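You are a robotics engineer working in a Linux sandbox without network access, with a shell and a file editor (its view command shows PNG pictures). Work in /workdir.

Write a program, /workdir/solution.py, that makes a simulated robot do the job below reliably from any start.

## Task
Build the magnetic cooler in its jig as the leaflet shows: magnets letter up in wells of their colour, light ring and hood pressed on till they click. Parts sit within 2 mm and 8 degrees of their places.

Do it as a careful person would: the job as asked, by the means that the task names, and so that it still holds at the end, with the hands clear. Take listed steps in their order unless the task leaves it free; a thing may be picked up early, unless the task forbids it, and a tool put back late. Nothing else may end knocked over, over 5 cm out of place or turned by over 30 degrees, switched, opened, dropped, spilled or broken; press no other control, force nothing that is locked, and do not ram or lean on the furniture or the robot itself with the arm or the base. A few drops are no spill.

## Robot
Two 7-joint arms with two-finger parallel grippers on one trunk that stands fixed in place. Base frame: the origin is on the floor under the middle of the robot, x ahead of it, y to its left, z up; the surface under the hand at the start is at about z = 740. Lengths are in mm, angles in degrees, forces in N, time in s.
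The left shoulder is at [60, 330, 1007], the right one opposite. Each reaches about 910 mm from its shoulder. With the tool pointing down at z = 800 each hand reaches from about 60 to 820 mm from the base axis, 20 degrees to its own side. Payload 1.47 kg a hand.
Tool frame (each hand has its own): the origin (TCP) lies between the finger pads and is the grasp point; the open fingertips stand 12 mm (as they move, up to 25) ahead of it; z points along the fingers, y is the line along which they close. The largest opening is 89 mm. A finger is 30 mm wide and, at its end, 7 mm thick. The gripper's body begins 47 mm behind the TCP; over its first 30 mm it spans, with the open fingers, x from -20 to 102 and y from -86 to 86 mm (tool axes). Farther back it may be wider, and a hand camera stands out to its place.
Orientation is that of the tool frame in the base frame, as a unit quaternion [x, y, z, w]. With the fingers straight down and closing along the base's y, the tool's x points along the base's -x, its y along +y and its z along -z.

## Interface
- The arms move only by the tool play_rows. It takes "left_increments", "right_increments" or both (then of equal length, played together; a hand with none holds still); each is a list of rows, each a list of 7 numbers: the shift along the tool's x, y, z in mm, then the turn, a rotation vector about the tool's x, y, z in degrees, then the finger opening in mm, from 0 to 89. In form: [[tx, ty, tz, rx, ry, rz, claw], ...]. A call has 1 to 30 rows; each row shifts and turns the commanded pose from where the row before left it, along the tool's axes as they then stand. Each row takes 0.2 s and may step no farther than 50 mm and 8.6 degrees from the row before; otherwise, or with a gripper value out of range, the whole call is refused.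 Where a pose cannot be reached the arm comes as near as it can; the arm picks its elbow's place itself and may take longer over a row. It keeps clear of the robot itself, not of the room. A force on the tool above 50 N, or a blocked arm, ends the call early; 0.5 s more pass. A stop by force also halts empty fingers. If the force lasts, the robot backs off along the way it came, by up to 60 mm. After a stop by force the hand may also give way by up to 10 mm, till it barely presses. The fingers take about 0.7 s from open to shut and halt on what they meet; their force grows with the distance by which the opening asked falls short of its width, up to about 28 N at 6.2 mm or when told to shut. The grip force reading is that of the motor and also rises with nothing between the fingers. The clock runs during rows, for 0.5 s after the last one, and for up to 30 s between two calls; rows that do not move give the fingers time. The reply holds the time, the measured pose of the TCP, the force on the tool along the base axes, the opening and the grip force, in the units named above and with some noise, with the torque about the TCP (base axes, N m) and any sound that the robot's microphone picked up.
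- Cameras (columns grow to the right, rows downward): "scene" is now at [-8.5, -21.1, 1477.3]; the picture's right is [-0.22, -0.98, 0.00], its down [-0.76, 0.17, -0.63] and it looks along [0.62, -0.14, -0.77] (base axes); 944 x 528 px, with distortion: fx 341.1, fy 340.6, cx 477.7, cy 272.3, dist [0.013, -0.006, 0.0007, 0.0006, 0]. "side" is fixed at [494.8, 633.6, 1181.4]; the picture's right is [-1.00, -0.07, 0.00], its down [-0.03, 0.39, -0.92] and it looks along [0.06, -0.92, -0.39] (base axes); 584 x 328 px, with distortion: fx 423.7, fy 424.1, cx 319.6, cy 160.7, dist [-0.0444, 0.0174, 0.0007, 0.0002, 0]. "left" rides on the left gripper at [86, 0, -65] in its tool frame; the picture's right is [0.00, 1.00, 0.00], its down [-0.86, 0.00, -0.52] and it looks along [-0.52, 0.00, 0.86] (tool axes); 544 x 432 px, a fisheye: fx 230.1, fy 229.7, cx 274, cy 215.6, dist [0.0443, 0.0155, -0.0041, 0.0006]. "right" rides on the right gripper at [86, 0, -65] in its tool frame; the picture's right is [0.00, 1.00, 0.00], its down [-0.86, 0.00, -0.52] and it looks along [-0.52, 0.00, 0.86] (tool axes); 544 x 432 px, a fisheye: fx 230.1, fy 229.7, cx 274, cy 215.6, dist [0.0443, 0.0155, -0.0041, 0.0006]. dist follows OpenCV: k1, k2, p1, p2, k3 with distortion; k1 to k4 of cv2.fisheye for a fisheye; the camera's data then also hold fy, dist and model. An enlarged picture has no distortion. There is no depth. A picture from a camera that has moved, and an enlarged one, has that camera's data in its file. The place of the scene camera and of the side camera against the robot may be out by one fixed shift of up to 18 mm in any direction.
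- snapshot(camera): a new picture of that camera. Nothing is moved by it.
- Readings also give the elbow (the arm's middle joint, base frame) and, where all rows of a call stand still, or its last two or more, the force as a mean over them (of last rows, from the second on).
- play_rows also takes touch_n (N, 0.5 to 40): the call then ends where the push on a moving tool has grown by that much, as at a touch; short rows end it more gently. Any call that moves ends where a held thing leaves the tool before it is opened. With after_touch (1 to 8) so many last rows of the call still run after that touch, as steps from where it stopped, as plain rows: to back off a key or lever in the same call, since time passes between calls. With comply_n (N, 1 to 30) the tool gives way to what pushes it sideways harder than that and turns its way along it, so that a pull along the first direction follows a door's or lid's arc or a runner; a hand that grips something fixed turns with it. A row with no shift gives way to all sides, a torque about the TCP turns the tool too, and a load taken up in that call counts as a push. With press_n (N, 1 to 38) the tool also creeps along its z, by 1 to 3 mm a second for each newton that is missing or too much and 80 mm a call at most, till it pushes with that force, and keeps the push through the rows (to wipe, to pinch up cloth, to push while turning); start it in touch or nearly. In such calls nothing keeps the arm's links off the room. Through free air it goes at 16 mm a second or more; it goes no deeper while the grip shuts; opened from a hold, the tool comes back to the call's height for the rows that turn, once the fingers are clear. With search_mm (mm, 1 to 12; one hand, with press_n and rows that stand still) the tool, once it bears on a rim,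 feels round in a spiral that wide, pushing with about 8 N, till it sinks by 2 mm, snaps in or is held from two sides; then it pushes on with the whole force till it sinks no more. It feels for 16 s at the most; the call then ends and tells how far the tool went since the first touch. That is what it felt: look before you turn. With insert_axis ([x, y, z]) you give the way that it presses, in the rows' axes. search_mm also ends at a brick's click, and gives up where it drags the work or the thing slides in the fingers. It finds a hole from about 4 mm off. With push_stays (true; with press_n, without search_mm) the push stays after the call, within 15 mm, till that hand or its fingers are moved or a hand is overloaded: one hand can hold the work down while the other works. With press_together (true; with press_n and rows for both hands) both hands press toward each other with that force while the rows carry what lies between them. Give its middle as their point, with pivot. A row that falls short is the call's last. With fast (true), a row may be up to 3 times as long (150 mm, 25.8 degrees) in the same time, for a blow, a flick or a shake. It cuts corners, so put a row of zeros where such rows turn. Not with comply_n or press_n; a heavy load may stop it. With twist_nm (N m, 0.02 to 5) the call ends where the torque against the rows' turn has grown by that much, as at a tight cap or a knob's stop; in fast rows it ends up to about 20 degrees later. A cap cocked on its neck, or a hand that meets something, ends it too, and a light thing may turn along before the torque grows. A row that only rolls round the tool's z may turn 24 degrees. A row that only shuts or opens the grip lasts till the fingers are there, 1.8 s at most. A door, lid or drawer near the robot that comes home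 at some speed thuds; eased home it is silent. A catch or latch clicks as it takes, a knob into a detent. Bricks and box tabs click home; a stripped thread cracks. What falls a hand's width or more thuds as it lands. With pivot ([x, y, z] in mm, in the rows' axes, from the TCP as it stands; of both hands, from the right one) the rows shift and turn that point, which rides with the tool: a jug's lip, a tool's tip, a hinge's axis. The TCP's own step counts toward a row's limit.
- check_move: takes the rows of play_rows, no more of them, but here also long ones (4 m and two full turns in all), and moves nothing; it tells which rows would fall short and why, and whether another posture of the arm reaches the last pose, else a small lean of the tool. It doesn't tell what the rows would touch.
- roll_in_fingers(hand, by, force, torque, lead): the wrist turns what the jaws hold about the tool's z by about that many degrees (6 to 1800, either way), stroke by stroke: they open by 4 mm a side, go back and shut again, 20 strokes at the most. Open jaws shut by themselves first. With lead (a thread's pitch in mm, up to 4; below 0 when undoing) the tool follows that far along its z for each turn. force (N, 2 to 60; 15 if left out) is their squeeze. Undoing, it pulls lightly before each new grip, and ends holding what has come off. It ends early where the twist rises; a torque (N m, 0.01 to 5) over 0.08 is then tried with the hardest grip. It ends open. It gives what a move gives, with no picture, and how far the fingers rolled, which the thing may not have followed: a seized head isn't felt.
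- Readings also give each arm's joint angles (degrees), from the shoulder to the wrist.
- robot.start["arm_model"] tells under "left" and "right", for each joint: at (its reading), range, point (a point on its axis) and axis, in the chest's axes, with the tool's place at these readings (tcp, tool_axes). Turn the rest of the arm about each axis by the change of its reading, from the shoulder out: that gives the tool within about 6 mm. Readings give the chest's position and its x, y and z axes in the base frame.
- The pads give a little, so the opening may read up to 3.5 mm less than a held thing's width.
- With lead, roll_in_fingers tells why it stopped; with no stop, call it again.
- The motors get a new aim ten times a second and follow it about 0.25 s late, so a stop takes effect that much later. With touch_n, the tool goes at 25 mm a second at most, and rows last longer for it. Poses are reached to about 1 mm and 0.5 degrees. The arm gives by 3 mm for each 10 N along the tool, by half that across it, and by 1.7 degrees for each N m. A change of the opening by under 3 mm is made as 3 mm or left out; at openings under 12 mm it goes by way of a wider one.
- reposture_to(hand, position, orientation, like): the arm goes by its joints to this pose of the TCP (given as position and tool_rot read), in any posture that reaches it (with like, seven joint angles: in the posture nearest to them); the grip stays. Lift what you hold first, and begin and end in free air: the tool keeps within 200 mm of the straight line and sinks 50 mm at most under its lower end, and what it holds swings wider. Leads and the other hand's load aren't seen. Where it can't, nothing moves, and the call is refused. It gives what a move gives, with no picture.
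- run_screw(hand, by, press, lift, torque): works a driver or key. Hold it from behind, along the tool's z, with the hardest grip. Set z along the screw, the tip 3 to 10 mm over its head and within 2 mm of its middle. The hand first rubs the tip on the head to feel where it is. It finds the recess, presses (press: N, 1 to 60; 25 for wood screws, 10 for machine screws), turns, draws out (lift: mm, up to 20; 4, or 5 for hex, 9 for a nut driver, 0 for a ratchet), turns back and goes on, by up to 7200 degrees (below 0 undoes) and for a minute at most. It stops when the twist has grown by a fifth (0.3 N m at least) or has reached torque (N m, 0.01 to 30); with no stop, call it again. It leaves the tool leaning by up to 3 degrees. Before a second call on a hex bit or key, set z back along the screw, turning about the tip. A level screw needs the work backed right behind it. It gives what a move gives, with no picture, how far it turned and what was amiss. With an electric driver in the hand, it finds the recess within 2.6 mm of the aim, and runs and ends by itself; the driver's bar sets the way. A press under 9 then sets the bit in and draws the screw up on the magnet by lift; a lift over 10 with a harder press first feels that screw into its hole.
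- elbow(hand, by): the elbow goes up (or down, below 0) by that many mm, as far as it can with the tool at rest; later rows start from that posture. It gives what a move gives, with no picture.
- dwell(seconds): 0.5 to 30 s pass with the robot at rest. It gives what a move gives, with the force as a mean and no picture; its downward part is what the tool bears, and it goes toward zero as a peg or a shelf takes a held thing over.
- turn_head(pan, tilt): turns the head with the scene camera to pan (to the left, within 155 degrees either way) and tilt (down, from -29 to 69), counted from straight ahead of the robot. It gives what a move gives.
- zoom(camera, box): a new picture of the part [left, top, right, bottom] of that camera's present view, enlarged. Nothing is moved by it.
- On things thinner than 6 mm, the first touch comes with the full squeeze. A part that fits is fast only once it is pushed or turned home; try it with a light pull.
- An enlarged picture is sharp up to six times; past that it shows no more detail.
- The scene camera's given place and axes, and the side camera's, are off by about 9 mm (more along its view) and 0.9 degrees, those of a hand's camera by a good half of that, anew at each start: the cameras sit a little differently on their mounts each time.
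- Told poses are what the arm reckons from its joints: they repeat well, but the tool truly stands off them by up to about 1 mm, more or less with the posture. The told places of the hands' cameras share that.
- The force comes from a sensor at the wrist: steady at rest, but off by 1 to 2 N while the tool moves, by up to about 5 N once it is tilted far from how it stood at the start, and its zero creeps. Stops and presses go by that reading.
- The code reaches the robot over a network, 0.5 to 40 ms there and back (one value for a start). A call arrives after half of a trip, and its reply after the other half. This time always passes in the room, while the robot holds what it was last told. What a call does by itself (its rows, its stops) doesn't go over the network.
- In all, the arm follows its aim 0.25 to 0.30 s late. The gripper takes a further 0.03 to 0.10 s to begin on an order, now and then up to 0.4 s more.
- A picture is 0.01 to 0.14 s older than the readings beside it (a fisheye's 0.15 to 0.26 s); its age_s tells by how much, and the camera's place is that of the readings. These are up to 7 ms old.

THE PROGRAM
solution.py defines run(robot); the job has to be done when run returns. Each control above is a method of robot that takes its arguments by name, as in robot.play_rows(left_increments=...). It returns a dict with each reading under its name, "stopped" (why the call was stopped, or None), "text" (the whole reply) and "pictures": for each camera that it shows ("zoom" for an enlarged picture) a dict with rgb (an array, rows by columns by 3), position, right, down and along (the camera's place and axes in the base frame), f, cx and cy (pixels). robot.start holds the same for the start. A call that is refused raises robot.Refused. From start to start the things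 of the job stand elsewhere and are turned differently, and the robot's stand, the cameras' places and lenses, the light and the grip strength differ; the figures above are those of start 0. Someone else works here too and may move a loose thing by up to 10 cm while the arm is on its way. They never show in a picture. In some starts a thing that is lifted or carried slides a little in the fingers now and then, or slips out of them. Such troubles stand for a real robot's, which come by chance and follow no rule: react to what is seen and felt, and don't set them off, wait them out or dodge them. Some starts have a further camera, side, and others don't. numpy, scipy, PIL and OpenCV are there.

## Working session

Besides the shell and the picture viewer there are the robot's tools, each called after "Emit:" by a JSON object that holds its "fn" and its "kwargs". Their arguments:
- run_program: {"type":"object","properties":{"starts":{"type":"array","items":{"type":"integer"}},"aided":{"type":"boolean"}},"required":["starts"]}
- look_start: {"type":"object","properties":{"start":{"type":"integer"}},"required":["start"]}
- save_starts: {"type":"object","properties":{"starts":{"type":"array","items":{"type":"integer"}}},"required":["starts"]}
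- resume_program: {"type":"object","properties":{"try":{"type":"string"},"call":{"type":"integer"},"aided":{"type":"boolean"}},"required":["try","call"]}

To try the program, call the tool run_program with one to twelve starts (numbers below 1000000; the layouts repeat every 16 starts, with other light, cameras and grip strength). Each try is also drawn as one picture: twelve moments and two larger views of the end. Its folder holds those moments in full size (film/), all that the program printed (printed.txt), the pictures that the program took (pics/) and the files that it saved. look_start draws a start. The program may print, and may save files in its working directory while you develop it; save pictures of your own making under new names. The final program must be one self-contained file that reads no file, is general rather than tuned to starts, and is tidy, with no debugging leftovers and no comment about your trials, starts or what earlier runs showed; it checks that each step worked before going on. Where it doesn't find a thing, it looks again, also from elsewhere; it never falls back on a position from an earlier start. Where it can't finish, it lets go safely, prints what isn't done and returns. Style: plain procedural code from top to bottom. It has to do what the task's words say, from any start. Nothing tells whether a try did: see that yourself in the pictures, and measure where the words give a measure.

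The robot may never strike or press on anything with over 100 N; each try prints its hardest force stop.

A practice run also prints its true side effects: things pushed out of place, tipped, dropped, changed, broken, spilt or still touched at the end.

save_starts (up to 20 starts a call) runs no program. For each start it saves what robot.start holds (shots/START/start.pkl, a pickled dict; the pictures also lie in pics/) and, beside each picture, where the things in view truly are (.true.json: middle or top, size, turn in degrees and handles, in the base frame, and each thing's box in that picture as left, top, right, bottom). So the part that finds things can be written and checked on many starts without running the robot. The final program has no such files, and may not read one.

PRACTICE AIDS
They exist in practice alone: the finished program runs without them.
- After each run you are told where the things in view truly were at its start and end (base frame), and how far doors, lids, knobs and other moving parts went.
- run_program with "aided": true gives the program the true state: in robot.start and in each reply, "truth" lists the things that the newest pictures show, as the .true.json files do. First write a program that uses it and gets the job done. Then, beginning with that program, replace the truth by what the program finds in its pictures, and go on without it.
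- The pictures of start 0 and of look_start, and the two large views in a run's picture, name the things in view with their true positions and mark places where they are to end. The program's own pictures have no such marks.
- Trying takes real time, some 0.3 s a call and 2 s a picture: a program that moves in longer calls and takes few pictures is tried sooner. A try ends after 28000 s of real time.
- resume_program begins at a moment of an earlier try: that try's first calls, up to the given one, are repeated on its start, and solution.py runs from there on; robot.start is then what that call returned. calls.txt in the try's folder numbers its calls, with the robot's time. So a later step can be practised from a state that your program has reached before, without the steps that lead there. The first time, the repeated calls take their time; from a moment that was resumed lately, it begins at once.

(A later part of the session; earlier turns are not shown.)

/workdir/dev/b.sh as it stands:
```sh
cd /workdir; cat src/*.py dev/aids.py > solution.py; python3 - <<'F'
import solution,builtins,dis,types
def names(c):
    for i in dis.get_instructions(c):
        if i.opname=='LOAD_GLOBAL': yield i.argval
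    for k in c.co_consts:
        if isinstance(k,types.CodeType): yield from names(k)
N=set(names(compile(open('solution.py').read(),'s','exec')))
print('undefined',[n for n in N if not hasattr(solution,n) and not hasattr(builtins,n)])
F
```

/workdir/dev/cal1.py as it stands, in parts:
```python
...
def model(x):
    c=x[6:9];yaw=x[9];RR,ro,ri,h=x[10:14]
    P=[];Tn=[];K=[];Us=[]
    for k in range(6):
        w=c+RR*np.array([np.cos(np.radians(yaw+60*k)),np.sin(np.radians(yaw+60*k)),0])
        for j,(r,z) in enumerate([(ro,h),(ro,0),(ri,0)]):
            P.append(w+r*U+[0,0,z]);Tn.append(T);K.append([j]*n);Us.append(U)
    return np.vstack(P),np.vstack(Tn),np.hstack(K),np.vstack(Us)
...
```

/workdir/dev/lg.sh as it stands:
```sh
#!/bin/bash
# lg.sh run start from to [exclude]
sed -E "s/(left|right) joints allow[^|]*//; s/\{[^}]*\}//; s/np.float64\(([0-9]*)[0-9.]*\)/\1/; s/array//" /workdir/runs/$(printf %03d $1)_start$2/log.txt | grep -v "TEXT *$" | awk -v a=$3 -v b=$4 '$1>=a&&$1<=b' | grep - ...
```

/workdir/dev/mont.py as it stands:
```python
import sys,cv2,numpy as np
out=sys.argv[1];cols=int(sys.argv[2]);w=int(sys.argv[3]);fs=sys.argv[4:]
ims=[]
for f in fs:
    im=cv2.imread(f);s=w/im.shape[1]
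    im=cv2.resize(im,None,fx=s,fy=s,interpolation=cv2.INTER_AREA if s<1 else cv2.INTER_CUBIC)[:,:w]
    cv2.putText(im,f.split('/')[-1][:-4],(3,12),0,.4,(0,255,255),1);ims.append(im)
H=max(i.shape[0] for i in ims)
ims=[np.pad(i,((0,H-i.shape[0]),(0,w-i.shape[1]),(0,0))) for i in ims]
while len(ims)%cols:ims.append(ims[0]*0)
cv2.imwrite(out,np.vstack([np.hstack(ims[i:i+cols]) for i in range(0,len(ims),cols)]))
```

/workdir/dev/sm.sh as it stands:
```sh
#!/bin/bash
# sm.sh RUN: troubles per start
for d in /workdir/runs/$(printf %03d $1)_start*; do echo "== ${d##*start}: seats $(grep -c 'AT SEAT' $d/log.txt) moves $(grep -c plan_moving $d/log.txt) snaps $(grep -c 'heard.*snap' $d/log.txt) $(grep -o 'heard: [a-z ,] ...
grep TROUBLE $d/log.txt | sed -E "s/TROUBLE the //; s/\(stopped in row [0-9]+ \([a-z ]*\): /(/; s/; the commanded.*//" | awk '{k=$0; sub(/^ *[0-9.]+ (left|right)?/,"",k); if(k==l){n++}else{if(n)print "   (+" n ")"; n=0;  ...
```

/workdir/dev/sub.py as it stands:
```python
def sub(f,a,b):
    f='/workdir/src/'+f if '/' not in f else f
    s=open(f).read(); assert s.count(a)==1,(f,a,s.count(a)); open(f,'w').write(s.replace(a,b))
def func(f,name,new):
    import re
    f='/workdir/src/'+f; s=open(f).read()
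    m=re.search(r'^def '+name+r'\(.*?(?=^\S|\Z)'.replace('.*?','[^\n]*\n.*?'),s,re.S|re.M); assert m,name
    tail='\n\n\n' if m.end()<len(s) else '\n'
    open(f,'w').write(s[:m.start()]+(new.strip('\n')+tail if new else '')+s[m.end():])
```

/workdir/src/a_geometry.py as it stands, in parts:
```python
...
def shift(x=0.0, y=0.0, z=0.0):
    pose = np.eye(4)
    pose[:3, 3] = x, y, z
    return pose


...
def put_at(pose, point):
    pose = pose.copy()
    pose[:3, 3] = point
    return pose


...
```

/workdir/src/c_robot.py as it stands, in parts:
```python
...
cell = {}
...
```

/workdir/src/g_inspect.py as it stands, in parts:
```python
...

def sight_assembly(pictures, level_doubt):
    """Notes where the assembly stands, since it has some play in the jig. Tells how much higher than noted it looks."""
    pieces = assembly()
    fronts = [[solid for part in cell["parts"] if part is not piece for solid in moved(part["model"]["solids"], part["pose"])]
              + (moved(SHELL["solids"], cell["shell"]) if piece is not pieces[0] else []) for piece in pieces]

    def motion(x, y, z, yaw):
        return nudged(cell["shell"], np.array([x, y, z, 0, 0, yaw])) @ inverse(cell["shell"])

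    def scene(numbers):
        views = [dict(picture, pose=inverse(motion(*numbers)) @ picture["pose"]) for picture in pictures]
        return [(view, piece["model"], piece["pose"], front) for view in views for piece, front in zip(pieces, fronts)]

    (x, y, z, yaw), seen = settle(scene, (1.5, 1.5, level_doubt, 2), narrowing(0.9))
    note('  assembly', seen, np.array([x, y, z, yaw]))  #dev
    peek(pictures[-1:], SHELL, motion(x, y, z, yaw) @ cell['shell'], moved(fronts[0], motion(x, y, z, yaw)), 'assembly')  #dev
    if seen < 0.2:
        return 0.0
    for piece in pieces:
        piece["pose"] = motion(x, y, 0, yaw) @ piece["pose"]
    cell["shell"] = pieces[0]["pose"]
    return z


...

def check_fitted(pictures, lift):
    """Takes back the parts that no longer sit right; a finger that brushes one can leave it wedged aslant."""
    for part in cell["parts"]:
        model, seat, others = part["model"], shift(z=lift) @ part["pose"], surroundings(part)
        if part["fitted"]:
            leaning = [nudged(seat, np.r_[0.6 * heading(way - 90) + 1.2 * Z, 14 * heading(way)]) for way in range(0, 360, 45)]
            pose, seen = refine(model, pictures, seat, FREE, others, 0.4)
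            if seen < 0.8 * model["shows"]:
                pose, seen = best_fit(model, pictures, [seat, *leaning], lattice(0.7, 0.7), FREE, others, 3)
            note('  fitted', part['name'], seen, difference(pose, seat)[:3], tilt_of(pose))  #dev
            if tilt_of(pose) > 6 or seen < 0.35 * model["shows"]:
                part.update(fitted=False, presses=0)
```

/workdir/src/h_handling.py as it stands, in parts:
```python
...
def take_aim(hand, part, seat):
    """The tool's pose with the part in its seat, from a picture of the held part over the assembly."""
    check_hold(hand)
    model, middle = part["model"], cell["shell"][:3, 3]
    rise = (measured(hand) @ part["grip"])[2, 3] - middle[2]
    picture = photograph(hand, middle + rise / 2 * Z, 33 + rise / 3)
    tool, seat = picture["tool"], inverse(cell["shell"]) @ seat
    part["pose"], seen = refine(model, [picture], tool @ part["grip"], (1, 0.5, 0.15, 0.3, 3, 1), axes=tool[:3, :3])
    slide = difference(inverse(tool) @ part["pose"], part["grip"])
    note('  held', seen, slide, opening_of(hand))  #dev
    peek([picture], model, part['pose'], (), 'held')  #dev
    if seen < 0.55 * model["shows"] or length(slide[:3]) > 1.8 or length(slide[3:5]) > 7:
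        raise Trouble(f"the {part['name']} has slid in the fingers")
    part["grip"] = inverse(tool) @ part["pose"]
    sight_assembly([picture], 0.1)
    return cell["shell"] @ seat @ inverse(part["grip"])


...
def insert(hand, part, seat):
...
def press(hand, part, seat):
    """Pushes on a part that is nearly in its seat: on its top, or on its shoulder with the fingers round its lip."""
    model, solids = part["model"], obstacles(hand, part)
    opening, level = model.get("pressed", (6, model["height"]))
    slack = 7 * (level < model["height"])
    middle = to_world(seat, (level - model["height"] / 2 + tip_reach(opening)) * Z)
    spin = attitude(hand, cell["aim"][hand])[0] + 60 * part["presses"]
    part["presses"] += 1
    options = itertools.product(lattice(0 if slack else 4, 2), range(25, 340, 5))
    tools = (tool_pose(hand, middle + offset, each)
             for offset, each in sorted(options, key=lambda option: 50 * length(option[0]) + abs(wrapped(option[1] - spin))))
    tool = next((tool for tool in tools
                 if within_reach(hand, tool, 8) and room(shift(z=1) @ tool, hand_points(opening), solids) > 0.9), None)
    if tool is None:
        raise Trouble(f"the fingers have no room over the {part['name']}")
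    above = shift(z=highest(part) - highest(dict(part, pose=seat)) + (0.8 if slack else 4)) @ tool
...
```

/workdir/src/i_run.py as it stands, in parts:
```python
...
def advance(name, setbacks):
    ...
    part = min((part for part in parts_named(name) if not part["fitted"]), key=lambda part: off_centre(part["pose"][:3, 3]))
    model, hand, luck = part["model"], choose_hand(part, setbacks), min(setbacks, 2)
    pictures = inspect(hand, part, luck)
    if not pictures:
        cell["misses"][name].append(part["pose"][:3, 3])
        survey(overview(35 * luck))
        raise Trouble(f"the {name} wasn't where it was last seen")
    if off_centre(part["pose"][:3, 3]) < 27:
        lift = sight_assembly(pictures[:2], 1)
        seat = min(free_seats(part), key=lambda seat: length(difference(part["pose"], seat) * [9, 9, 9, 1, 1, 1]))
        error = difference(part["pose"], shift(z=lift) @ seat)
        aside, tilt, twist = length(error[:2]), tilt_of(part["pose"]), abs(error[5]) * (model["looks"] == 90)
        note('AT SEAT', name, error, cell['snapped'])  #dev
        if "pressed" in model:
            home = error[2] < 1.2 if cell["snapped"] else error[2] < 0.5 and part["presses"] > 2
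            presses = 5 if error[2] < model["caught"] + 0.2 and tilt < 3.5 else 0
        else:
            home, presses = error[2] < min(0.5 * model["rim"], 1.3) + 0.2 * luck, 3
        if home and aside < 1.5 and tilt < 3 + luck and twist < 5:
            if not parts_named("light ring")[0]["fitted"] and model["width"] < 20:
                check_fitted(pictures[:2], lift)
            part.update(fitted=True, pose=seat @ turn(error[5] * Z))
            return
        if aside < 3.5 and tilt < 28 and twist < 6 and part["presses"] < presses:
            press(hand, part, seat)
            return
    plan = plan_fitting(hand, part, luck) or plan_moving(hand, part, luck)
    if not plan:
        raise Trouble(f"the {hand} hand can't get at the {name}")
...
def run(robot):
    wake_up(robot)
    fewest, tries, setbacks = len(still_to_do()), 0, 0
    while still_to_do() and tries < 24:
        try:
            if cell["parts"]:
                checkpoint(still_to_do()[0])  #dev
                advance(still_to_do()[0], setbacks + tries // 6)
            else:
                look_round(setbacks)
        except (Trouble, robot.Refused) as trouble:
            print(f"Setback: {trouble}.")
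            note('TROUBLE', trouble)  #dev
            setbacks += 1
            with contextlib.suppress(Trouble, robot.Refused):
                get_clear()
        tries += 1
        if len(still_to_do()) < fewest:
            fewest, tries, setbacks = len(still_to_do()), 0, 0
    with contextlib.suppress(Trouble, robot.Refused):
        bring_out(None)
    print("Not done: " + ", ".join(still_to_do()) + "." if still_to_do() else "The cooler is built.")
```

```bash
cd /workdir; X="steady\|mount \| cal \|marked\|colour\|fitted\|bear\|found"; bash dev/lg.sh 25 12 0 9999 "$X" | head -52
```

```text
 658.8 inspect right light ring [0.08 0.68 0.68] [624.82 -130.39 771.01] 0.0 T[625.0, -131.0, 771.0] T0 Y141.0 [765.0, 777.0]
 658.8 assembly 0.44 [0.05 0. 0.61 0.15]
 658.8 AT SEAT light ring [-0.33 -0.02 0.53 0.02 0.01 1.08] False
 685.8 TEXT heard: snap
 689.8 pressed [0.45 0.87 0.31] [0.1 -0.3 3.1]
 698.3 inspect right light ring [0.11 0.7 0.69] [625.73 -129.66 769.54] 0.0 T[626.0, -130.0, 770.0] T0 Y-180.0 [764.0, 775.0]
 698.3 assembly 0.38 [0.61 0.51 0.08 -1.04]
 698.3 AT SEAT light ring [-0.03 0.21 -0.41 0.02 0.01 3.1 ] True
 704.3 inspect right heat sink [0.15 0.23 0.59 0.59] [504.75 -185.46 762. ] 0.0 T[505.0, -186.0, 762.0] T0 Y154.0 [752.0, 773.0]
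 707.8 pick right heat sink 0.77 [0.26 0.24 0.05 0.02 0.01 -0. ] [-0. -0. 16.04] (56, ([-0.02, 0.03, 0. ]))
 716.7 closed 43.1 16.4 [-0.1 -0.1 0.2]
 722.3 held 0.74 [0.82 -0.42 0.07 0.16 0.45 0.07] 43.1
 722.3 assembly 0.51 [-0.4 0.34 0.17 0.15]
 736.0 feel_in [-0.3 -0.4] True -0.4 [-0.4 -0.1 4.2] 43.1
 736.0 insert heat sink 0 [0.78 -0.43 -0.4 0.11 0.03 -0.03] T[626.0, -130.0, 786.0] T0 Y-180.0 [775.0, 796.0]
 743.4 inspect right heat sink [0.24 0.68 0.67] [625.35 -129.49 785.89] 0.0 T[626.0, -130.0, 786.0] T0 Y-180.0 [776.0, 796.0]
 743.4 assembly 0.33 [0.23 0.18 0.86 -0.19]
 743.4 AT SEAT heat sink [-0.23 -0.14 -0.84 0.02 0.01 0.23] False
 749.6 inspect right ring fan [0.17 0.97 0.97] [727.87 -145.65 755.84] 0.0 T[728.0, -146.0, 756.0] T0 Y9.0 [752.0, 760.0]
 752.0 pick right ring fan 0.96 [-0.14 0.21 0.06 0.09 0.06 -0. ] [0. -0. 21.04] (89, ([-0.01, -0.01, 0. ]))
 759.3 closed 43.7 17.0 [0.1 -0.3 0.1]
 764.5 held 0.87 [0.57 -0.45 -0.24 -0.58 -0.13 -0.03] 43.7
 764.5 assembly 0.44 [-0.19 -0.08 0.01 -0.75]
 784.0 feel_in [-0.23 -0.33] True -0.33 [-0.4 -0.1 4.3] 43.7
 784.0 insert ring fan 0 [-0.03 0.06 -0.33 0.08 0.09 0.29] T[625.0, -129.0, 792.0] T0 Y9.0 [788.0, 796.0]
 791.0 inspect right ring fan [0.12 0.95 0.96] [624.45 -129.58 792.73] 0.0 T[625.0, -129.0, 793.0] T0 Y9.0 [789.0, 797.0]
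 791.0 assembly 0.27 [-0.19 -0.54 1.14 1.32]
 791.0 AT SEAT ring fan [-0.76 0.39 -1.28 0.02 0.01 0.51] False
 797.2 inspect right grille hood [0.11 0.84 0.84] [723.8 -52.31 766.19] 0.0 T[724.0, -53.0, 766.0] T0 Y-179.0 [752.0, 780.0]
 797.2 plan_moving 5.83 [0. -0. 15.53] 60 4 -10 (37, ([8.63, -5.06, 0. ])) 0.0
 801.5 pick right grille hood 0.77 [-0.11 0.14 0.12 0.07 -0.02 0.03] [0. -0. 15.53] (37, ([8.6 , -5.06, 0. ]))
 810.0 closed 59.2 16.8 [0.2 -0.3 0.4]
 832.2 inspect right grille hood [0.05 0.87 0.87] [496.03 -113.99 766.17] 0.0 T[496.0, -114.0, 766.0] T0 Y14.0 [752.0, 780.0]
 834.9 pick right grille hood 0.82 [-0.06 -0.07 0.15 -0.06 -0.03 0.03] [-0. 0. 15.93] (228, ([-0. , -0.02, 0. ]))
 842.0 closed 59.5 16.3 [0.6 -0.3 0.1]
 847.6 held 0.75 [0.93 -0.46 -0.3 -0.02 0.01 -0.07] 59.5
 847.6 assembly 0.49 [0.55 0.17 0.01 0.36]
 866.2 feel_in [1.74 1.74] True 1.74 [-1.1 -0.2 4.2] 59.5
 866.2 insert grille hood 0 [0.29 0.29 1.74 0.03 0.18 -0.09] T[626.0, -130.0, 786.0] T0 Y-180.0 [775.0, 796.0]
 873.6 inspect right grille hood [0.08 0.77 0.77] [626.21 -130.07 787.6 ] 0.0 T[626.0, -130.0, 788.0] T0 Y31.0 [773.0, 802.0]
 873.6 assembly 0.21 [-0.29 0.16 1.62 -0.28]
 873.6 AT SEAT grille hood [0.75 -0.43 0.1 0.02 0.01 0.33] False
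 901.7 TEXT heard: snap
 905.6 pressed [1.14 1.23 0.62] [-1.6 -0.4 3. ]
 912.9 inspect right grille hood [0.08 0.79 0.78] [626.18 -129.32 786.42] 0.0 T[626.0, -129.0, 786.0] T0 Y180.0 [776.0, 796.0]
 912.9 assembly 0.25 [-0.6 0.78 2.84 0.91]
 912.9 AT SEAT grille hood [1.32 -0.46 -2.3 0.02 0.01 -0.53] True
```

```bash
cd /workdir; rm -f /tmp/a.png; python3 dev/mont.py /tmp/a.png 4 360 $(ls runs/025_start12/k*assembly.jpg | tail -8); bash dev/lg.sh 25 12 880 906 "steady" | cut -d' ' -f2- | tr '\n' ';' | sed 's/bear//g'
```

```text
884.1  [625.8 -129.1 829.6] [0.2 0. 0. ] 17.7;885.5  [625.8 -129.2 827.2] [0.1 -0.1 0.1] 17.7;886.9  [626.3 -128.9 826.9] [-0.7 -0.3 3.2] 17.7;888.2  [626.5 -128.9 826.8] [-2. 0.1 6.2] 17.7;889.8  [626.4 -128.7 826.7] [-1.9 -0.4 8.7] 17.7;891.4  [626.3 -128.8 826.5] [-1.6 0.2 11.1] 17.7;892.8  [626.4 -128.7 826.4] [-2.7 -0.3 13.9] 17.7;894.4  [626.2 -128.8 826.4] [-2.1 0.4 15.2] 17.7;895.8  [626.2 -129. 826.1] [-2.9 0.1 17.9] 17.7;897.1  [626.4 -128.8 826. ] [-4.1 -0.2 20.9] 18.0;898.7  [626.3 -128.8 826.1] [-4.4 0.1 24.9] 18.0;900.3  [625.9 -128.9 826.1] [-3.8 -0.1 25.9] 18.0;901.7 TEXT heard: snap;901.7  [625.9 -128.7 825.3] [-3.8 -0.3 26. ] 18.0;905.6 pressed [1.14 1.23 0.62] [-1.6 -0.4 3. ];
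```

View /tmp/a.png

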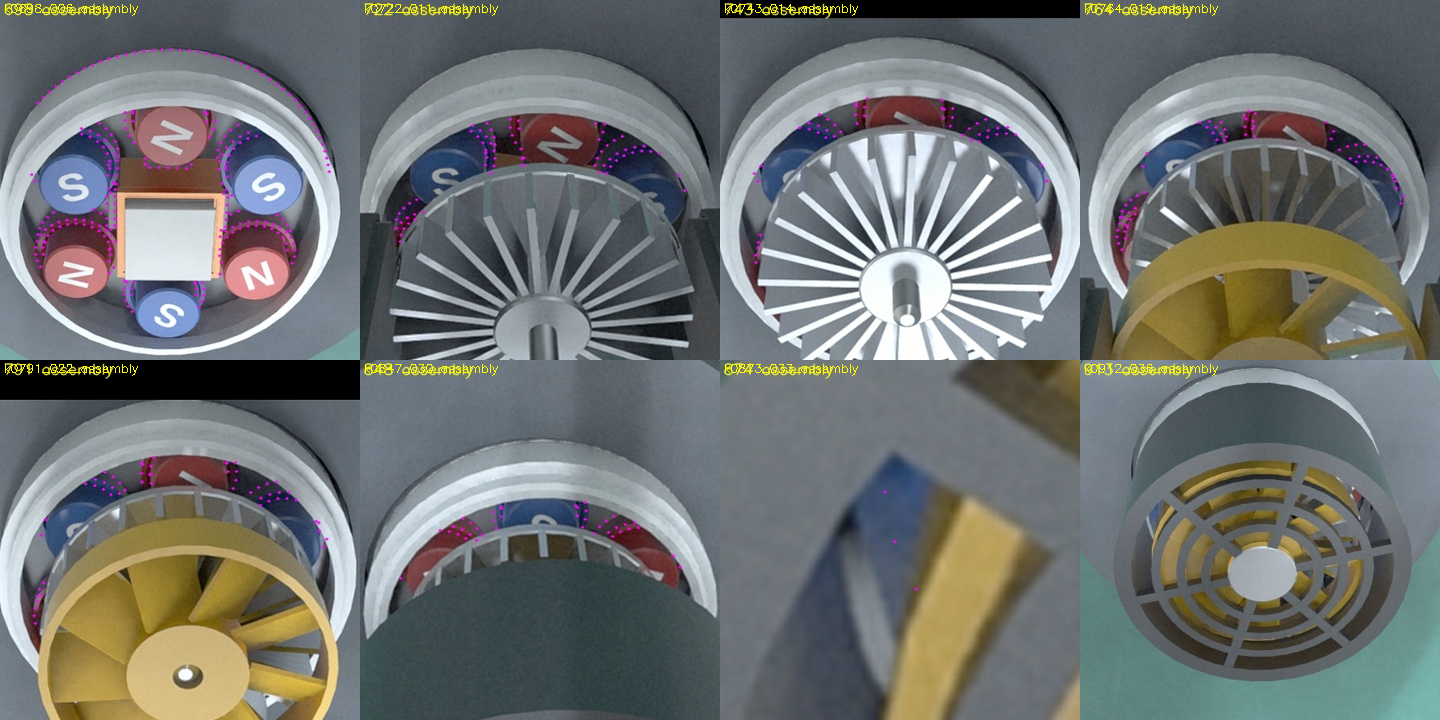

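```bash
cd /workdir && python3 - <<'E'
import sys; sys.path.insert(0,'dev')
from sub import *
sub('g_inspect.py','''def sight_assembly(pictures, level_doubt):
    """Notes where the assembly stands, since it has some play in the jig. Tells how much higher than noted it looks."""''','''def sight_assembly(pictures):
    """Notes where the assembly stands, since it has some play in the jig."""''')
sub('g_inspect.py','(1.5, 1.5, level_doubt, 2)','(1.5, 1.5, 0.1, 2)')
sub('g_inspect.py','''    if seen < 0.2:
        return 0.0
    for piece in pieces:
        piece["pose"] = motion(x, y, 0, yaw) @ piece["pose"]
    cell["shell"] = pieces[0]["pose"]
    return z
''','''    if seen > 0.3:
        for piece in pieces:
            piece["pose"] = motion(x, y, 0, yaw) @ piece["pose"]
        cell["shell"] = pieces[0]["pose"]
''')
sub('g_inspect.py','def check_fitted(pictures, lift):','def check_fitted(pictures):')
sub('g_inspect.py','shift(z=lift) @ part["pose"]','part["pose"]')
sub('h_handling.py','sight_assembly([picture], 0.1)','sight_assembly([picture])')
sub('i_run.py','lift = sight_assembly(pictures[:2], 1)','sight_assembly(pictures[:2])')
sub('i_run.py','shift(z=lift) @ seat','seat')
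sub('i_run.py','check_fitted(pictures[:2], lift)','check_fitted(pictures[:2])')
sub('i_run.py','aside < 1.5 and','aside < 1.8 and')
sub('h_handling.py','''    slack = 7 * (level < model["height"])
''','''    slack = 7 * (level < model["height"])
    if slack:
        seat = put_at(seat, [*part["pose"][:2, 3], seat[2, 3]])
''')
sub('i_run.py','tries < 24','tries < 14')
E
bash dev/b.sh
```

```text
undefined []
```

Emit:
{"fn": "run_program", "kwargs": {"starts": [0,3,5,8,9,11,14], "aided": true}}

```text
start 0: the program ran to its end; ended at 1516 s after 831 calls; force stops 0; side effects: none; picture: runs/026_start0/film.png
truly, at the start (base frame, mm): disc magnet middle [718.0, 15.0, 757.0], turned 57.0 degrees; disc magnet middle [571.0, -189.0, 757.0], turned -19.0 degrees; disc magnet middle [663.0, -263.0, 757.0], turned -176.0 degrees; disc magnet middle [568.0, 135.0, 746.0], turned 0.0 degrees; disc magnet middle [682.0, 45.0, 757.0], turned 138.0 degrees; disc magnet middle [526.0, -149.0, 757.0], turned -109.0 degrees; copper block middle [647.0, 138.0, 752.0], turned 143.0 degrees; cooling tile middle [655.0, -50.0, 762.0], turned -90.0 degrees; heat sink middle [680.0, -476.0, 762.0], turned -9.0 degrees; ring fan middle [722.0, -168.0, 756.0], turned 161.0 degrees; light ring middle [466.0, -120.0, 758.0], turned -14.0 degrees; grille hood middle [412.0, -288.0, 763.0], turned 150.0 degrees; green-sealed box middle [698.0, 285.0, 807.0], turned -90.0 degrees; cooler pallet middle [585.0, -180.0, 752.0], turned -90.0 degrees; cooler shell middle [625.0, -180.0, 764.0], turned -90.0 degrees; red-sealed box middle [756.0, 283.0, 807.0], turned -90.0 degrees
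truly, at the end (base frame, mm): disc magnet middle [609.0, -171.0, 769.0], turned -152.0 degrees; disc magnet middle [625.0, -162.0, 769.0], turned -8.0 degrees; disc magnet middle [626.0, -199.0, 769.0], turned -176.0 degrees; disc magnet middle [568.0, 135.0, 746.0], turned 0.0 degrees; disc magnet middle [641.0, -171.0, 769.0], turned 112.0 degrees; disc magnet middle [609.0, -190.0, 769.0], turned -39.0 degrees; copper block middle [647.0, 141.0, 752.0], turned 141.0 degrees; cooling tile middle [655.0, -50.0, 762.0], turned -90.0 degrees; heat sink middle [680.0, -476.0, 762.0], turned -9.0 degrees; ring fan middle [722.0, -168.0, 756.0], turned 161.0 degrees; light ring middle [466.0, -120.0, 758.0], turned -14.0 degrees; grille hood middle [411.0, -288.0, 762.0], turned 150.0 degrees; green-sealed box middle [698.0, 285.0, 807.0], turned -90.0 degrees; export carton back bottom flap middle [696.0, 535.0, 751.0], turned to 0.0 degrees (shut 90.0, open 0.0); export carton right bottom flap middle [700.0, 505.0, 744.0], turned to -0.0 degrees (shut 90.0, open 0.0); red-sealed box middle [756.0, 283.0, 807.0], turned -90.0 degrees
truly, parts that move: export carton back bottom flap turns from 90 (shut) to 0 (open) degrees: 0 at the start, 0 to 0 on the way, 0 at the end; export carton right bottom flap turns from 90 (shut) to 0 (open) degrees: -0 at the start, -0 to -0 on the way, -0 at the end
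Not done: red magnet, blue magnet, copper block, cooling tile, light ring, heat sink, ring fan, grille hood.

start 3: the program ran to its end; ended at 1011 s after 655 calls; force stops 0; side effects: none; picture: runs/026_start3/film.png
truly, at the start (base frame, mm): disc magnet middle [488.0, -145.0, 757.0], turned 117.0 degrees; disc magnet middle [584.0, 136.0, 757.0], turned 36.0 degrees; disc magnet middle [702.0, 15.0, 745.0], turned -67.0 degrees; disc magnet middle [541.0, -186.0, 757.0], turned 133.0 degrees; disc magnet middle [592.0, -60.0, 757.0], turned 49.0 degrees; disc magnet middle [639.0, 104.0, 757.0], turned 50.0 degrees; copper block middle [526.0, 23.0, 759.0], turned 84.0 degrees; cooling tile middle [605.0, 0.0, 762.0], turned -90.0 degrees; heat sink middle [665.0, -159.0, 762.0], turned 13.0 degrees; ring fan middle [663.0, -61.0, 756.0], turned -23.0 degrees; light ring middle [472.0, -214.0, 758.0], turned -5.0 degrees; grille hood middle [367.0, -258.0, 764.0], turned 75.0 degrees; cooler shell middle [575.0, -130.0, 764.0], turned -90.0 degrees; cooler pallet middle [535.0, -130.0, 752.0], turned -90.0 degrees
truly, at the end (base frame, mm): disc magnet middle [593.0, -120.0, 769.0], turned 118.0 degrees; disc magnet middle [560.0, -139.0, 769.0], turned -115.0 degrees; disc magnet middle [576.0, -148.0, 769.0], turned 6.0 degrees; disc magnet middle [593.0, -139.0, 769.0], turned 64.0 degrees; disc magnet middle [560.0, -120.0, 769.0], turned 57.0 degrees; disc magnet middle [576.0, -110.0, 769.0], turned 69.0 degrees; copper block middle [576.0, -129.0, 770.0], turned 0.0 degrees; cooling tile middle [576.0, -129.0, 776.0], turned -90.0 degrees; heat sink middle [577.0, -129.0, 786.0], turned -1.0 degrees; ring fan middle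 [577.0, -129.0, 793.0], turned -40.0 degrees; light ring middle [576.0, -129.0, 770.0], turned -4.0 degrees; grille hood middle [576.0, -129.0, 786.0], turned 30.0 degrees; green-sealed box middle [648.0, 335.0, 807.0], turned -90.0 degrees; export carton right bottom flap middle [650.0, 555.0, 744.0], turned to -0.0 degrees (shut 90.0, open 0.0); red-sealed box middle [706.0, 333.0, 807.0], turned -90.0 degrees; export carton back bottom flap middle [646.0, 585.0, 751.0], turned to 0.0 degrees (shut 90.0, open 0.0)
truly, parts that move: export carton right bottom flap turns from 90 (shut) to 0 (open) degrees: -0 at the start, -0 to -0 on the way, -0 at the end; export carton back bottom flap turns from 90 (shut) to 0 (open) degrees: 0 at the start, 0 to 0 on the way, 0 at the end
The cooler is built.

start 5: the program ran to its end; ended at 893 s after 587 calls; force stops 0; side effects: none; picture: runs/026_start5/film.png
truly, at the start (base frame, mm): disc magnet middle [468.0, 223.0, 745.0], turned -74.0 degrees; disc magnet middle [480.0, 190.0, 757.0], turned 45.0 degrees; disc magnet middle [532.0, -81.0, 757.0], turned -18.0 degrees; disc magnet middle [662.0, 256.0, 757.0], turned -172.0 degrees; disc magnet middle [563.0, -32.0, 757.0], turned 84.0 degrees; disc magnet middle [662.0, 308.0, 757.0], turned -139.0 degrees; copper block middle [514.0, 93.0, 758.0], turned -75.0 degrees; cooling tile middle [705.0, 150.0, 762.0], turned -90.0 degrees; heat sink middle [739.0, -233.0, 762.0], turned 115.0 degrees; ring fan middle [726.0, -149.0, 756.0], turned -132.0 degrees; light ring middle [614.0, -288.0, 758.0], turned -127.0 degrees; grille hood middle [780.0, 79.0, 766.0], turned -102.0 degrees; cooler pallet middle [635.0, 20.0, 752.0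], turned -90.0 degrees; green-sealed box middle [748.0, 485.0, 807.0], turned -90.0 degrees; cooler shell middle [675.0, 20.0, 764.0], turned -90.0 degrees; red-sealed box middle [806.0, 483.0, 807.0], turned -90.0 degrees
truly, at the end (base frame, mm): disc magnet middle [675.0, 0.0, 769.0], turned -89.0 degrees; disc magnet middle [659.0, 10.0, 769.0], turned 15.0 degrees; disc magnet middle [659.0, 29.0, 769.0], turned 24.0 degrees; disc magnet middle [676.0, 38.0, 769.0], turned -161.0 degrees; disc magnet middle [692.0, 28.0, 769.0], turned 99.0 degrees; disc magnet middle [574.0, 51.0, 757.0], turned -82.0 degrees; copper block middle [514.0, 93.0, 758.0], turned -75.0 degrees; cooling tile middle [705.0, 150.0, 762.0], turned -90.0 degrees; heat sink middle [739.0, -233.0, 762.0], turned 115.0 degrees; ring fan middle [726.0, -149.0, 756.0], turned -132.0 degrees; light ring middle [614.0, -288.0, 758.0], turned -127.0 degrees; grille hood middle [780.0, 79.0, 766.0], turned -102.0 degrees; green-sealed box middle [748.0, 485.0, 807.0], turned -90.0 degrees; red-sealed box middle [806.0, 483.0, 807.0], turned -90.0 degrees
Not done: blue magnet, copper block, cooling tile, light ring, heat sink, ring fan, grille hood.

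start 8: the program ran to its end; ended at 1888 s after 1262 calls; force stops 0; side effects: none; picture: runs/026_start8/film.png
truly, at the start (base frame, mm): disc magnet middle [403.0, 74.0, 757.0], turned -79.0 degrees; disc magnet middle [588.0, 85.0, 757.0], turned -147.0 degrees; disc magnet middle [649.0, -96.0, 757.0], turned -54.0 degrees; disc magnet middle [663.0, 24.0, 757.0], turned 128.0 degrees; disc magnet middle [652.0, -259.0, 757.0], turned -130.0 degrees; disc magnet middle [587.0, -187.0, 757.0], turned -51.0 degrees; copper block middle [486.0, -174.0, 758.0], turned -45.0 degrees; cooling tile middle [605.0, 0.0, 762.0], turned -90.0 degrees; heat sink middle [364.0, -119.0, 758.0], turned 18.0 degrees; ring fan middle [676.0, -417.0, 756.0], turned -43.0 degrees; light ring middle [470.0, 61.0, 759.0], turned 93.0 degrees; grille hood middle [566.0, -354.0, 766.0], turned -29.0 degrees; green-sealed box middle [648.0, 335.0, 807.0], turned -90.0 degrees; cooler pallet middle [535.0, -130.0, 752.0], turned -90.0 degrees; cooler shell middle [575.0, -130.0, 764.0], turned -90.0 degrees; red-sealed box middle [706.0, 333.0, 807.0], turned -90.0 degrees
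truly, at the end (base frame, mm): disc magnet middle [576.0, -149.0, 769.0], turned -123.0 degrees; disc magnet middle [576.0, -111.0, 769.0], turned 78.0 degrees; disc magnet middle [593.0, -120.0, 769.0], turned -55.0 degrees; disc magnet middle [560.0, -139.0, 769.0], turned 119.0 degrees; disc magnet middle [560.0, -120.0, 769.0], turned -115.0 degrees; disc magnet middle [592.0, -139.0, 769.0], turned -122.0 degrees; copper block middle [576.0, -129.0, 770.0], turned -91.0 degrees; cooling tile middle [576.0, -130.0, 776.0], turned -91.0 degrees; heat sink middle [576.0, -130.0, 786.0], turned -91.0 degrees; ring fan middle [460.0, -100.0, 756.0], turned -125.0 degrees; light ring middle [576.0, -130.0, 770.0], turned 64.0 degrees; grille hood middle [566.0, -354.0, 766.0], turned -29.0 degrees; green-sealed box middle [648.0, 335.0, 807.0], turned -90.0 degrees; export carton right bottom flap middle [650.0, 555.0, 744.0], turned to -0.0 degrees (shut 90.0, open 0.0); export carton back bottom flap middle [646.0, 585.0, 751.0], turned to 0.0 degrees (shut 90.0, open 0.0); red-sealed box middle [706.0, 333.0, 807.0], turned -90.0 degrees
truly, parts that move: export carton right bottom flap turns from 90 (shut) to 0 (open) degrees: -0 at the start, -0 to -0 on the way, -0 at the end; export carton back bottom flap turns from 90 (shut) to 0 (open) degrees: 0 at the start, 0 to 0 on the way, 0 at the end
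Not done: ring fan, grille hood.

start 9: the program ran to its end; ended at 949 s after 622 calls; force stops 0; side effects: none; picture: runs/026_start9/film.png
truly, at the start (base frame, mm): disc magnet middle [568.0, 317.0, 757.0], turned 142.0 degrees; disc magnet middle [467.0, 7.0, 745.0], turned 10.0 degrees; disc magnet middle [682.0, 301.0, 757.0], turned -16.0 degrees; disc magnet middle [467.0, 143.0, 746.0], turned -90.0 degrees; disc magnet middle [777.0, 44.0, 757.0], turned 111.0 degrees; disc magnet middle [536.0, -145.0, 757.0], turned -27.0 degrees; copper block middle [603.0, 158.0, 759.0], turned 128.0 degrees; cooling tile middle [705.0, 150.0, 762.0], turned -90.0 degrees; heat sink middle [537.0, -303.0, 757.0], turned 37.0 degrees; ring fan middle [586.0, -23.0, 756.0], turned 119.0 degrees; light ring middle [558.0, 93.0, 758.0], turned -99.0 degrees; grille hood middle [710.0, -169.0, 766.0], turned 66.0 degrees; cooler pallet middle [635.0, 20.0, 752.0], turned -90.0 degrees; cooler shell middle [675.0, 20.0, 764.0], turned -90.0 degrees
truly, at the end (base frame, mm): disc magnet middle [659.0, 30.0, 769.0], turned 35.0 degrees; disc magnet middle [676.0, 38.0, 769.0], turned 34.0 degrees; disc magnet middle [675.0, 1.0, 769.0], turned -46.0 degrees; disc magnet middle [561.0, -100.0, 757.0], turned 55.0 degrees; disc magnet middle [692.0, 29.0, 769.0], turned 40.0 degrees; disc magnet middle [659.0, 11.0, 769.0], turned -27.0 degrees; copper block middle [603.0, 158.0, 759.0], turned 128.0 degrees; cooling tile middle [705.0, 150.0, 762.0], turned -90.0 degrees; heat sink middle [537.0, -303.0, 757.0], turned 37.0 degrees; ring fan middle [586.0, -23.0, 756.0], turned 119.0 degrees; light ring middle [558.0, 93.0, 758.0],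 turned -99.0 degrees; grille hood middle [710.0, -169.0, 766.0], turned 66.0 degrees; green-sealed box middle [748.0, 485.0, 807.0], turned -90.0 degrees; red-sealed box middle [806.0, 483.0, 807.0], turned -90.0 degrees
Not done: blue magnet, copper block, cooling tile, light ring, heat sink, ring fan, grille hood.

start 11: the program ran to its end; ended at 853 s after 550 calls; force stops 0; side effects: none; picture: runs/026_start11/film.png
truly, at the start (base frame, mm): disc magnet middle [522.0, 210.0, 757.0], turned -104.0 degrees; disc magnet middle [710.0, 175.0, 757.0], turned 159.0 degrees; disc magnet middle [561.0, 251.0, 757.0], turned -105.0 degrees; disc magnet middle [567.0, -91.0, 757.0], turned -7.0 degrees; disc magnet middle [604.0, -78.0, 757.0], turned 2.0 degrees; disc magnet middle [462.0, 276.0, 757.0], turned -36.0 degrees; copper block middle [419.0, 123.0, 749.0], turned 90.0 degrees; cooling tile middle [655.0, 150.0, 762.0], turned -90.0 degrees; heat sink middle [726.0, -90.0, 762.0], turned 134.0 degrees; ring fan middle [441.0, 54.0, 756.0], turned 24.0 degrees; light ring middle [731.0, -177.0, 758.0], turned -4.0 degrees; grille hood middle [589.0, -173.0, 766.0], turned 38.0 degrees; cooler pallet middle [585.0, 20.0, 752.0], turned -90.0 degrees; cooler shell middle [625.0, 20.0, 764.0], turned -90.0 degrees
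truly, at the end (base frame, mm): disc magnet middle [609.0, 29.0, 769.0], turned -105.0 degrees; disc magnet middle [642.0, 11.0, 769.0], turned -79.0 degrees; disc magnet middle [625.0, 1.0, 769.0], turned -84.0 degrees; disc magnet middle [625.0, 39.0, 769.0], turned 53.0 degrees; disc magnet middle [641.0, 29.0, 769.0], turned 17.0 degrees; disc magnet middle [609.0, 10.0, 769.0], turned -51.0 degrees; copper block middle [625.0, 20.0, 770.0], turned -179.0 degrees; cooling tile middle [526.0, -26.0, 754.0], turned -82.0 degrees; heat sink middle [726.0, -90.0, 762.0], turned 134.0 degrees; ring fan middle [441.0, 54.0, 756.0], turned 24.0 degrees; light ring middle [731.0, -177.0, 758.0], turned -4.0 degrees; grille hood middle [589.0, -173.0, 766.0], turned 38.0 degrees; green-sealed box middle [698.0, 485.0, 807.0], turned -90.0 degrees; red-sealed box middle [756.0, 483.0, 807.0], turned -90.0 degrees; blue-sealed box middle [814.0, 485.0, 807.0], turned -90.0 degrees; ribbed foam stand middle [785.0, 485.0, 757.0], turned -90.0 degrees
Not done: cooling tile, light ring, heat sink, ring fan, grille hood.

start 14: the program ran to its end; ended at 1074 s after 742 calls; force stops 0; side effects: none; picture: runs/026_start14/film.png
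truly, at the start (base frame, mm): disc magnet middle [298.0, 78.0, 745.0], turned -127.0 degrees; disc magnet middle [613.0, 130.0, 757.0], turned -79.0 degrees; disc magnet middle [340.0, 155.0, 757.0], turned 62.0 degrees; disc magnet middle [382.0, -156.0, 757.0], turned 144.0 degrees; disc magnet middle [359.0, 32.0, 757.0], turned -61.0 degrees; disc magnet middle [370.0, 223.0, 757.0], turned 62.0 degrees; copper block middle [438.0, -60.0, 758.0], turned 164.0 degrees; cooling tile middle [555.0, 50.0, 762.0], turned -90.0 degrees; heat sink middle [599.0, -325.0, 762.0], turned -145.0 degrees; ring fan middle [328.0, -268.0, 756.0], turned -32.0 degrees; light ring middle [501.0, -388.0, 758.0], turned 54.0 degrees; grille hood middle [591.0, -170.0, 766.0], turned -127.0 degrees; cooler shell middle [525.0, -80.0, 764.0], turned -90.0 degrees; cooler pallet middle [485.0, -80.0, 752.0], turned -90.0 degrees
truly, at the end (base frame, mm): disc magnet middle [543.0, -71.0, 769.0], turned 153.0 degrees; disc magnet middle [543.0, -89.0, 769.0], turned 69.0 degrees; disc magnet middle [510.0, -70.0, 769.0], turned 33.0 degrees; disc magnet middle [526.0, -61.0, 769.0], turned 137.0 degrees; disc magnet middle [526.0, -99.0, 769.0], turned -85.0 degrees; disc magnet middle [510.0, -89.0, 769.0], turned -60.0 degrees; copper block middle [526.0, -80.0, 770.0], turned 179.0 degrees; cooling tile middle [526.0, -80.0, 776.0], turned -91.0 degrees; heat sink middle [527.0, -80.0, 786.0], turned -91.0 degrees; ring fan middle [527.0, -79.0, 793.0], turned -18.0 degrees; light ring middle [526.0, -80.0, 770.0], turned 83.0 degrees; grille hood middle [526.0, -80.0, 786.0], turned -153.0 degrees; green-sealed box middle [598.0, 385.0, 807.0], turned -90.0 degrees;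 red-sealed box middle [656.0, 383.0, 807.0], turned -90.0 degrees; blue-sealed box middle [714.0, 385.0, 807.0], turned -90.0 degrees; export carton right bottom flap middle [600.0, 605.0, 744.0], turned to -0.0 degrees (shut 90.0, open 0.0)
truly, parts that move: export carton right bottom flap turns from 90 (shut) to 0 (open) degrees: -0 at the start, -0 to -0 on the way, -0 at the end
The cooler is built.
```

```bash
cd /workdir; bash dev/sm.sh 26
```

```text
== 0: seats 20 moves 6 snaps 0 
1132.3 right arm didn't get to its goal (the held thing left the tool
1160.2 blue magnet wasn't where it was last seen
== 11: seats 8 moves 1 snaps 0 
 244.0 red magnet has slid in the fingers
 681.6 cooling tile has slid in the fingers
 699.8 left hand can't get at the cooling tile
   (+12)
== 14: seats 15 moves 3 snaps 2 
 180.0 red magnet wasn't where it was last seen
 226.0 red magnet has slid in the fingers
== 3: seats 17 moves 1 snaps 2 
== 5: seats 5 moves 14 snaps 0 
 172.4 red magnet wasn't where it was last seen
== 8: seats 19 moves 2 snaps 1 
 118.4 right arm didn't get to its goal (the held thing left the tool
 148.3 red magnet wasn't where it was last seen
 616.8 copper block wasn't where it was last seen
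   (+2)
 965.9 heat sink wasn't where it was last seen
   (+2)
1528.3 ring fan wasn't where it was last seen
   (+2)
== 9: seats 5 moves 15 snaps 0 
 288.2 red magnet has slid in the fingers
 321.0 left arm didn't get to its goal (the held thing left the tool
   (+2)
```

```bash
cd /workdir; bash dev/lg.sh 26 0 0 9999 | grep "AT SEAT\|plan_mov\|TROUBLE" | cut -c1-110 | awk 'NR<14||NR>20'; grep -a fitted runs/026_start0/log.txt | awk '$NF>6||$5<0.3' | head -5;  for s in 5 9; do echo == $s; bash dev/lg.sh 26 $s 0 9999 | grep "inspect\|plan_mov" | tail -4; done
```

```text
 138.5 AT SEAT red magnet [0.18 -0.29 1.19 0. 0. 0.07] False
 161.9 plan_moving 17.03 [12. -0. 21.62] 12 4 -10 (326, ([-8.65, -5.02, 0. ])) 0.0
 240.0 AT SEAT red magnet [0.38 0.09 1.71 0. 0. 0.74] False
 285.7 AT SEAT red magnet [-0.45 0.28 1.42 0. 0. 0.25] False
 341.2 AT SEAT red magnet [-0.08 0.09 1.27 0. 0. 0.78] False
 380.9 plan_moving 2.5 [0. 0. 20.62] 12 4 0 (99, ([0., -0., 0.])) 0.0
 444.1 AT SEAT red magnet [-0.43 0.53 4.39 -17.2 -25.78 -2.51] False
 500.7 AT SEAT red magnet [-0.04 0.2 3.61 -22.92 -11.17 6.87] False
 556.4 AT SEAT red magnet [-0.39 0.33 1.84 0. 0. 1.07] False
 606.3 AT SEAT red magnet [0.2 0.09 1.23 0. 0. 0.59] False
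 666.7 AT SEAT blue magnet [0.14 0.3 1.53 0. 0. 1.1 ] False
 716.8 AT SEAT blue magnet [-0.07 -0.1 1.84 -0.36 0.92 1.05] False
 772.2 AT SEAT blue magnet [-0.2 -0.09 1.9 0.88 -0.21 0.98] False
1160.2 TROUBLE the blue magnet wasn't where it was last seen
1181.0 plan_moving 57.82 [-12. 0. 21.62] 12 4 65 (153, ([0.16, 4.04, -0. ])) 25.0
1218.7 plan_moving 203.31 [-12. -0. 21.62] 12 4 65 (204, ([0.12, -0.34, 0. ])) 115.0
1252.3 plan_moving 55.39 [-12. -0. 19.62] 12 4 65 (222, ([0.17, -0.07, 0. ])) 25.0
1327.5 AT SEAT blue magnet [0.16 -0.75 2.3 0. 0. 0.28] False
1382.3 AT SEAT blue magnet [0.22 -0. 1.28 0.04 0.27 -0.02] False
1409.0 AT SEAT red magnet [1.13 -0.12 1.73 -0.05 -0.41 -0.26] False
1465.2 AT SEAT red magnet [2.33 -0.23 2.11 0. 0. -0.02] False
1382.3   fitted red magnet 0.5 [0.21 0.05 1.53] 6.02
== 5
 824.9 inspect right blue magnet [0.29 0.85 0.85] [575.78 49.79 757.91] 0.0 T[575.0, 50.0, 757.0] T0 Y-80.0 [752.0, 762.0]
 824.9 plan_moving 2.87 [0. 0. 20.62] 12 4 0 (113, ([0., 0., -0.])) 0.0
 857.9 inspect right blue magnet [0.15 0.81 0.81] [575.04 50.57 757.92] 0.0 T[574.0, 51.0, 757.0] T0 Y32.0 [752.0, 762.0]
 857.9 plan_moving 3.75 [0. 0. 20.62] 12 4 0 (338, ([0., -0., 0.])) 0.0
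== 9
 892.8 inspect left blue magnet [0.13 0.83 0.84] [560.92 -100.77 757.12] 0.0 T[561.0, -101.0, 757.0] T0 Y16.0 [752.0, 762.0]
 892.8 plan_moving 2.77 [-0. -0. 20.62] 12 4 0 (85, ([-0., 0., 0.])) 0.0
 921.9 inspect left blue magnet [0.03 0.88 0.88] [560.38 -100.16 757.11] 0.0 T[561.0, -100.0, 757.0] T0 Y66.0 [752.0, 762.0]
 921.9 plan_moving 3.2 [0. 0. 20.62] 12 4 0 (145, ([0., 0., -0.])) 0.0
```

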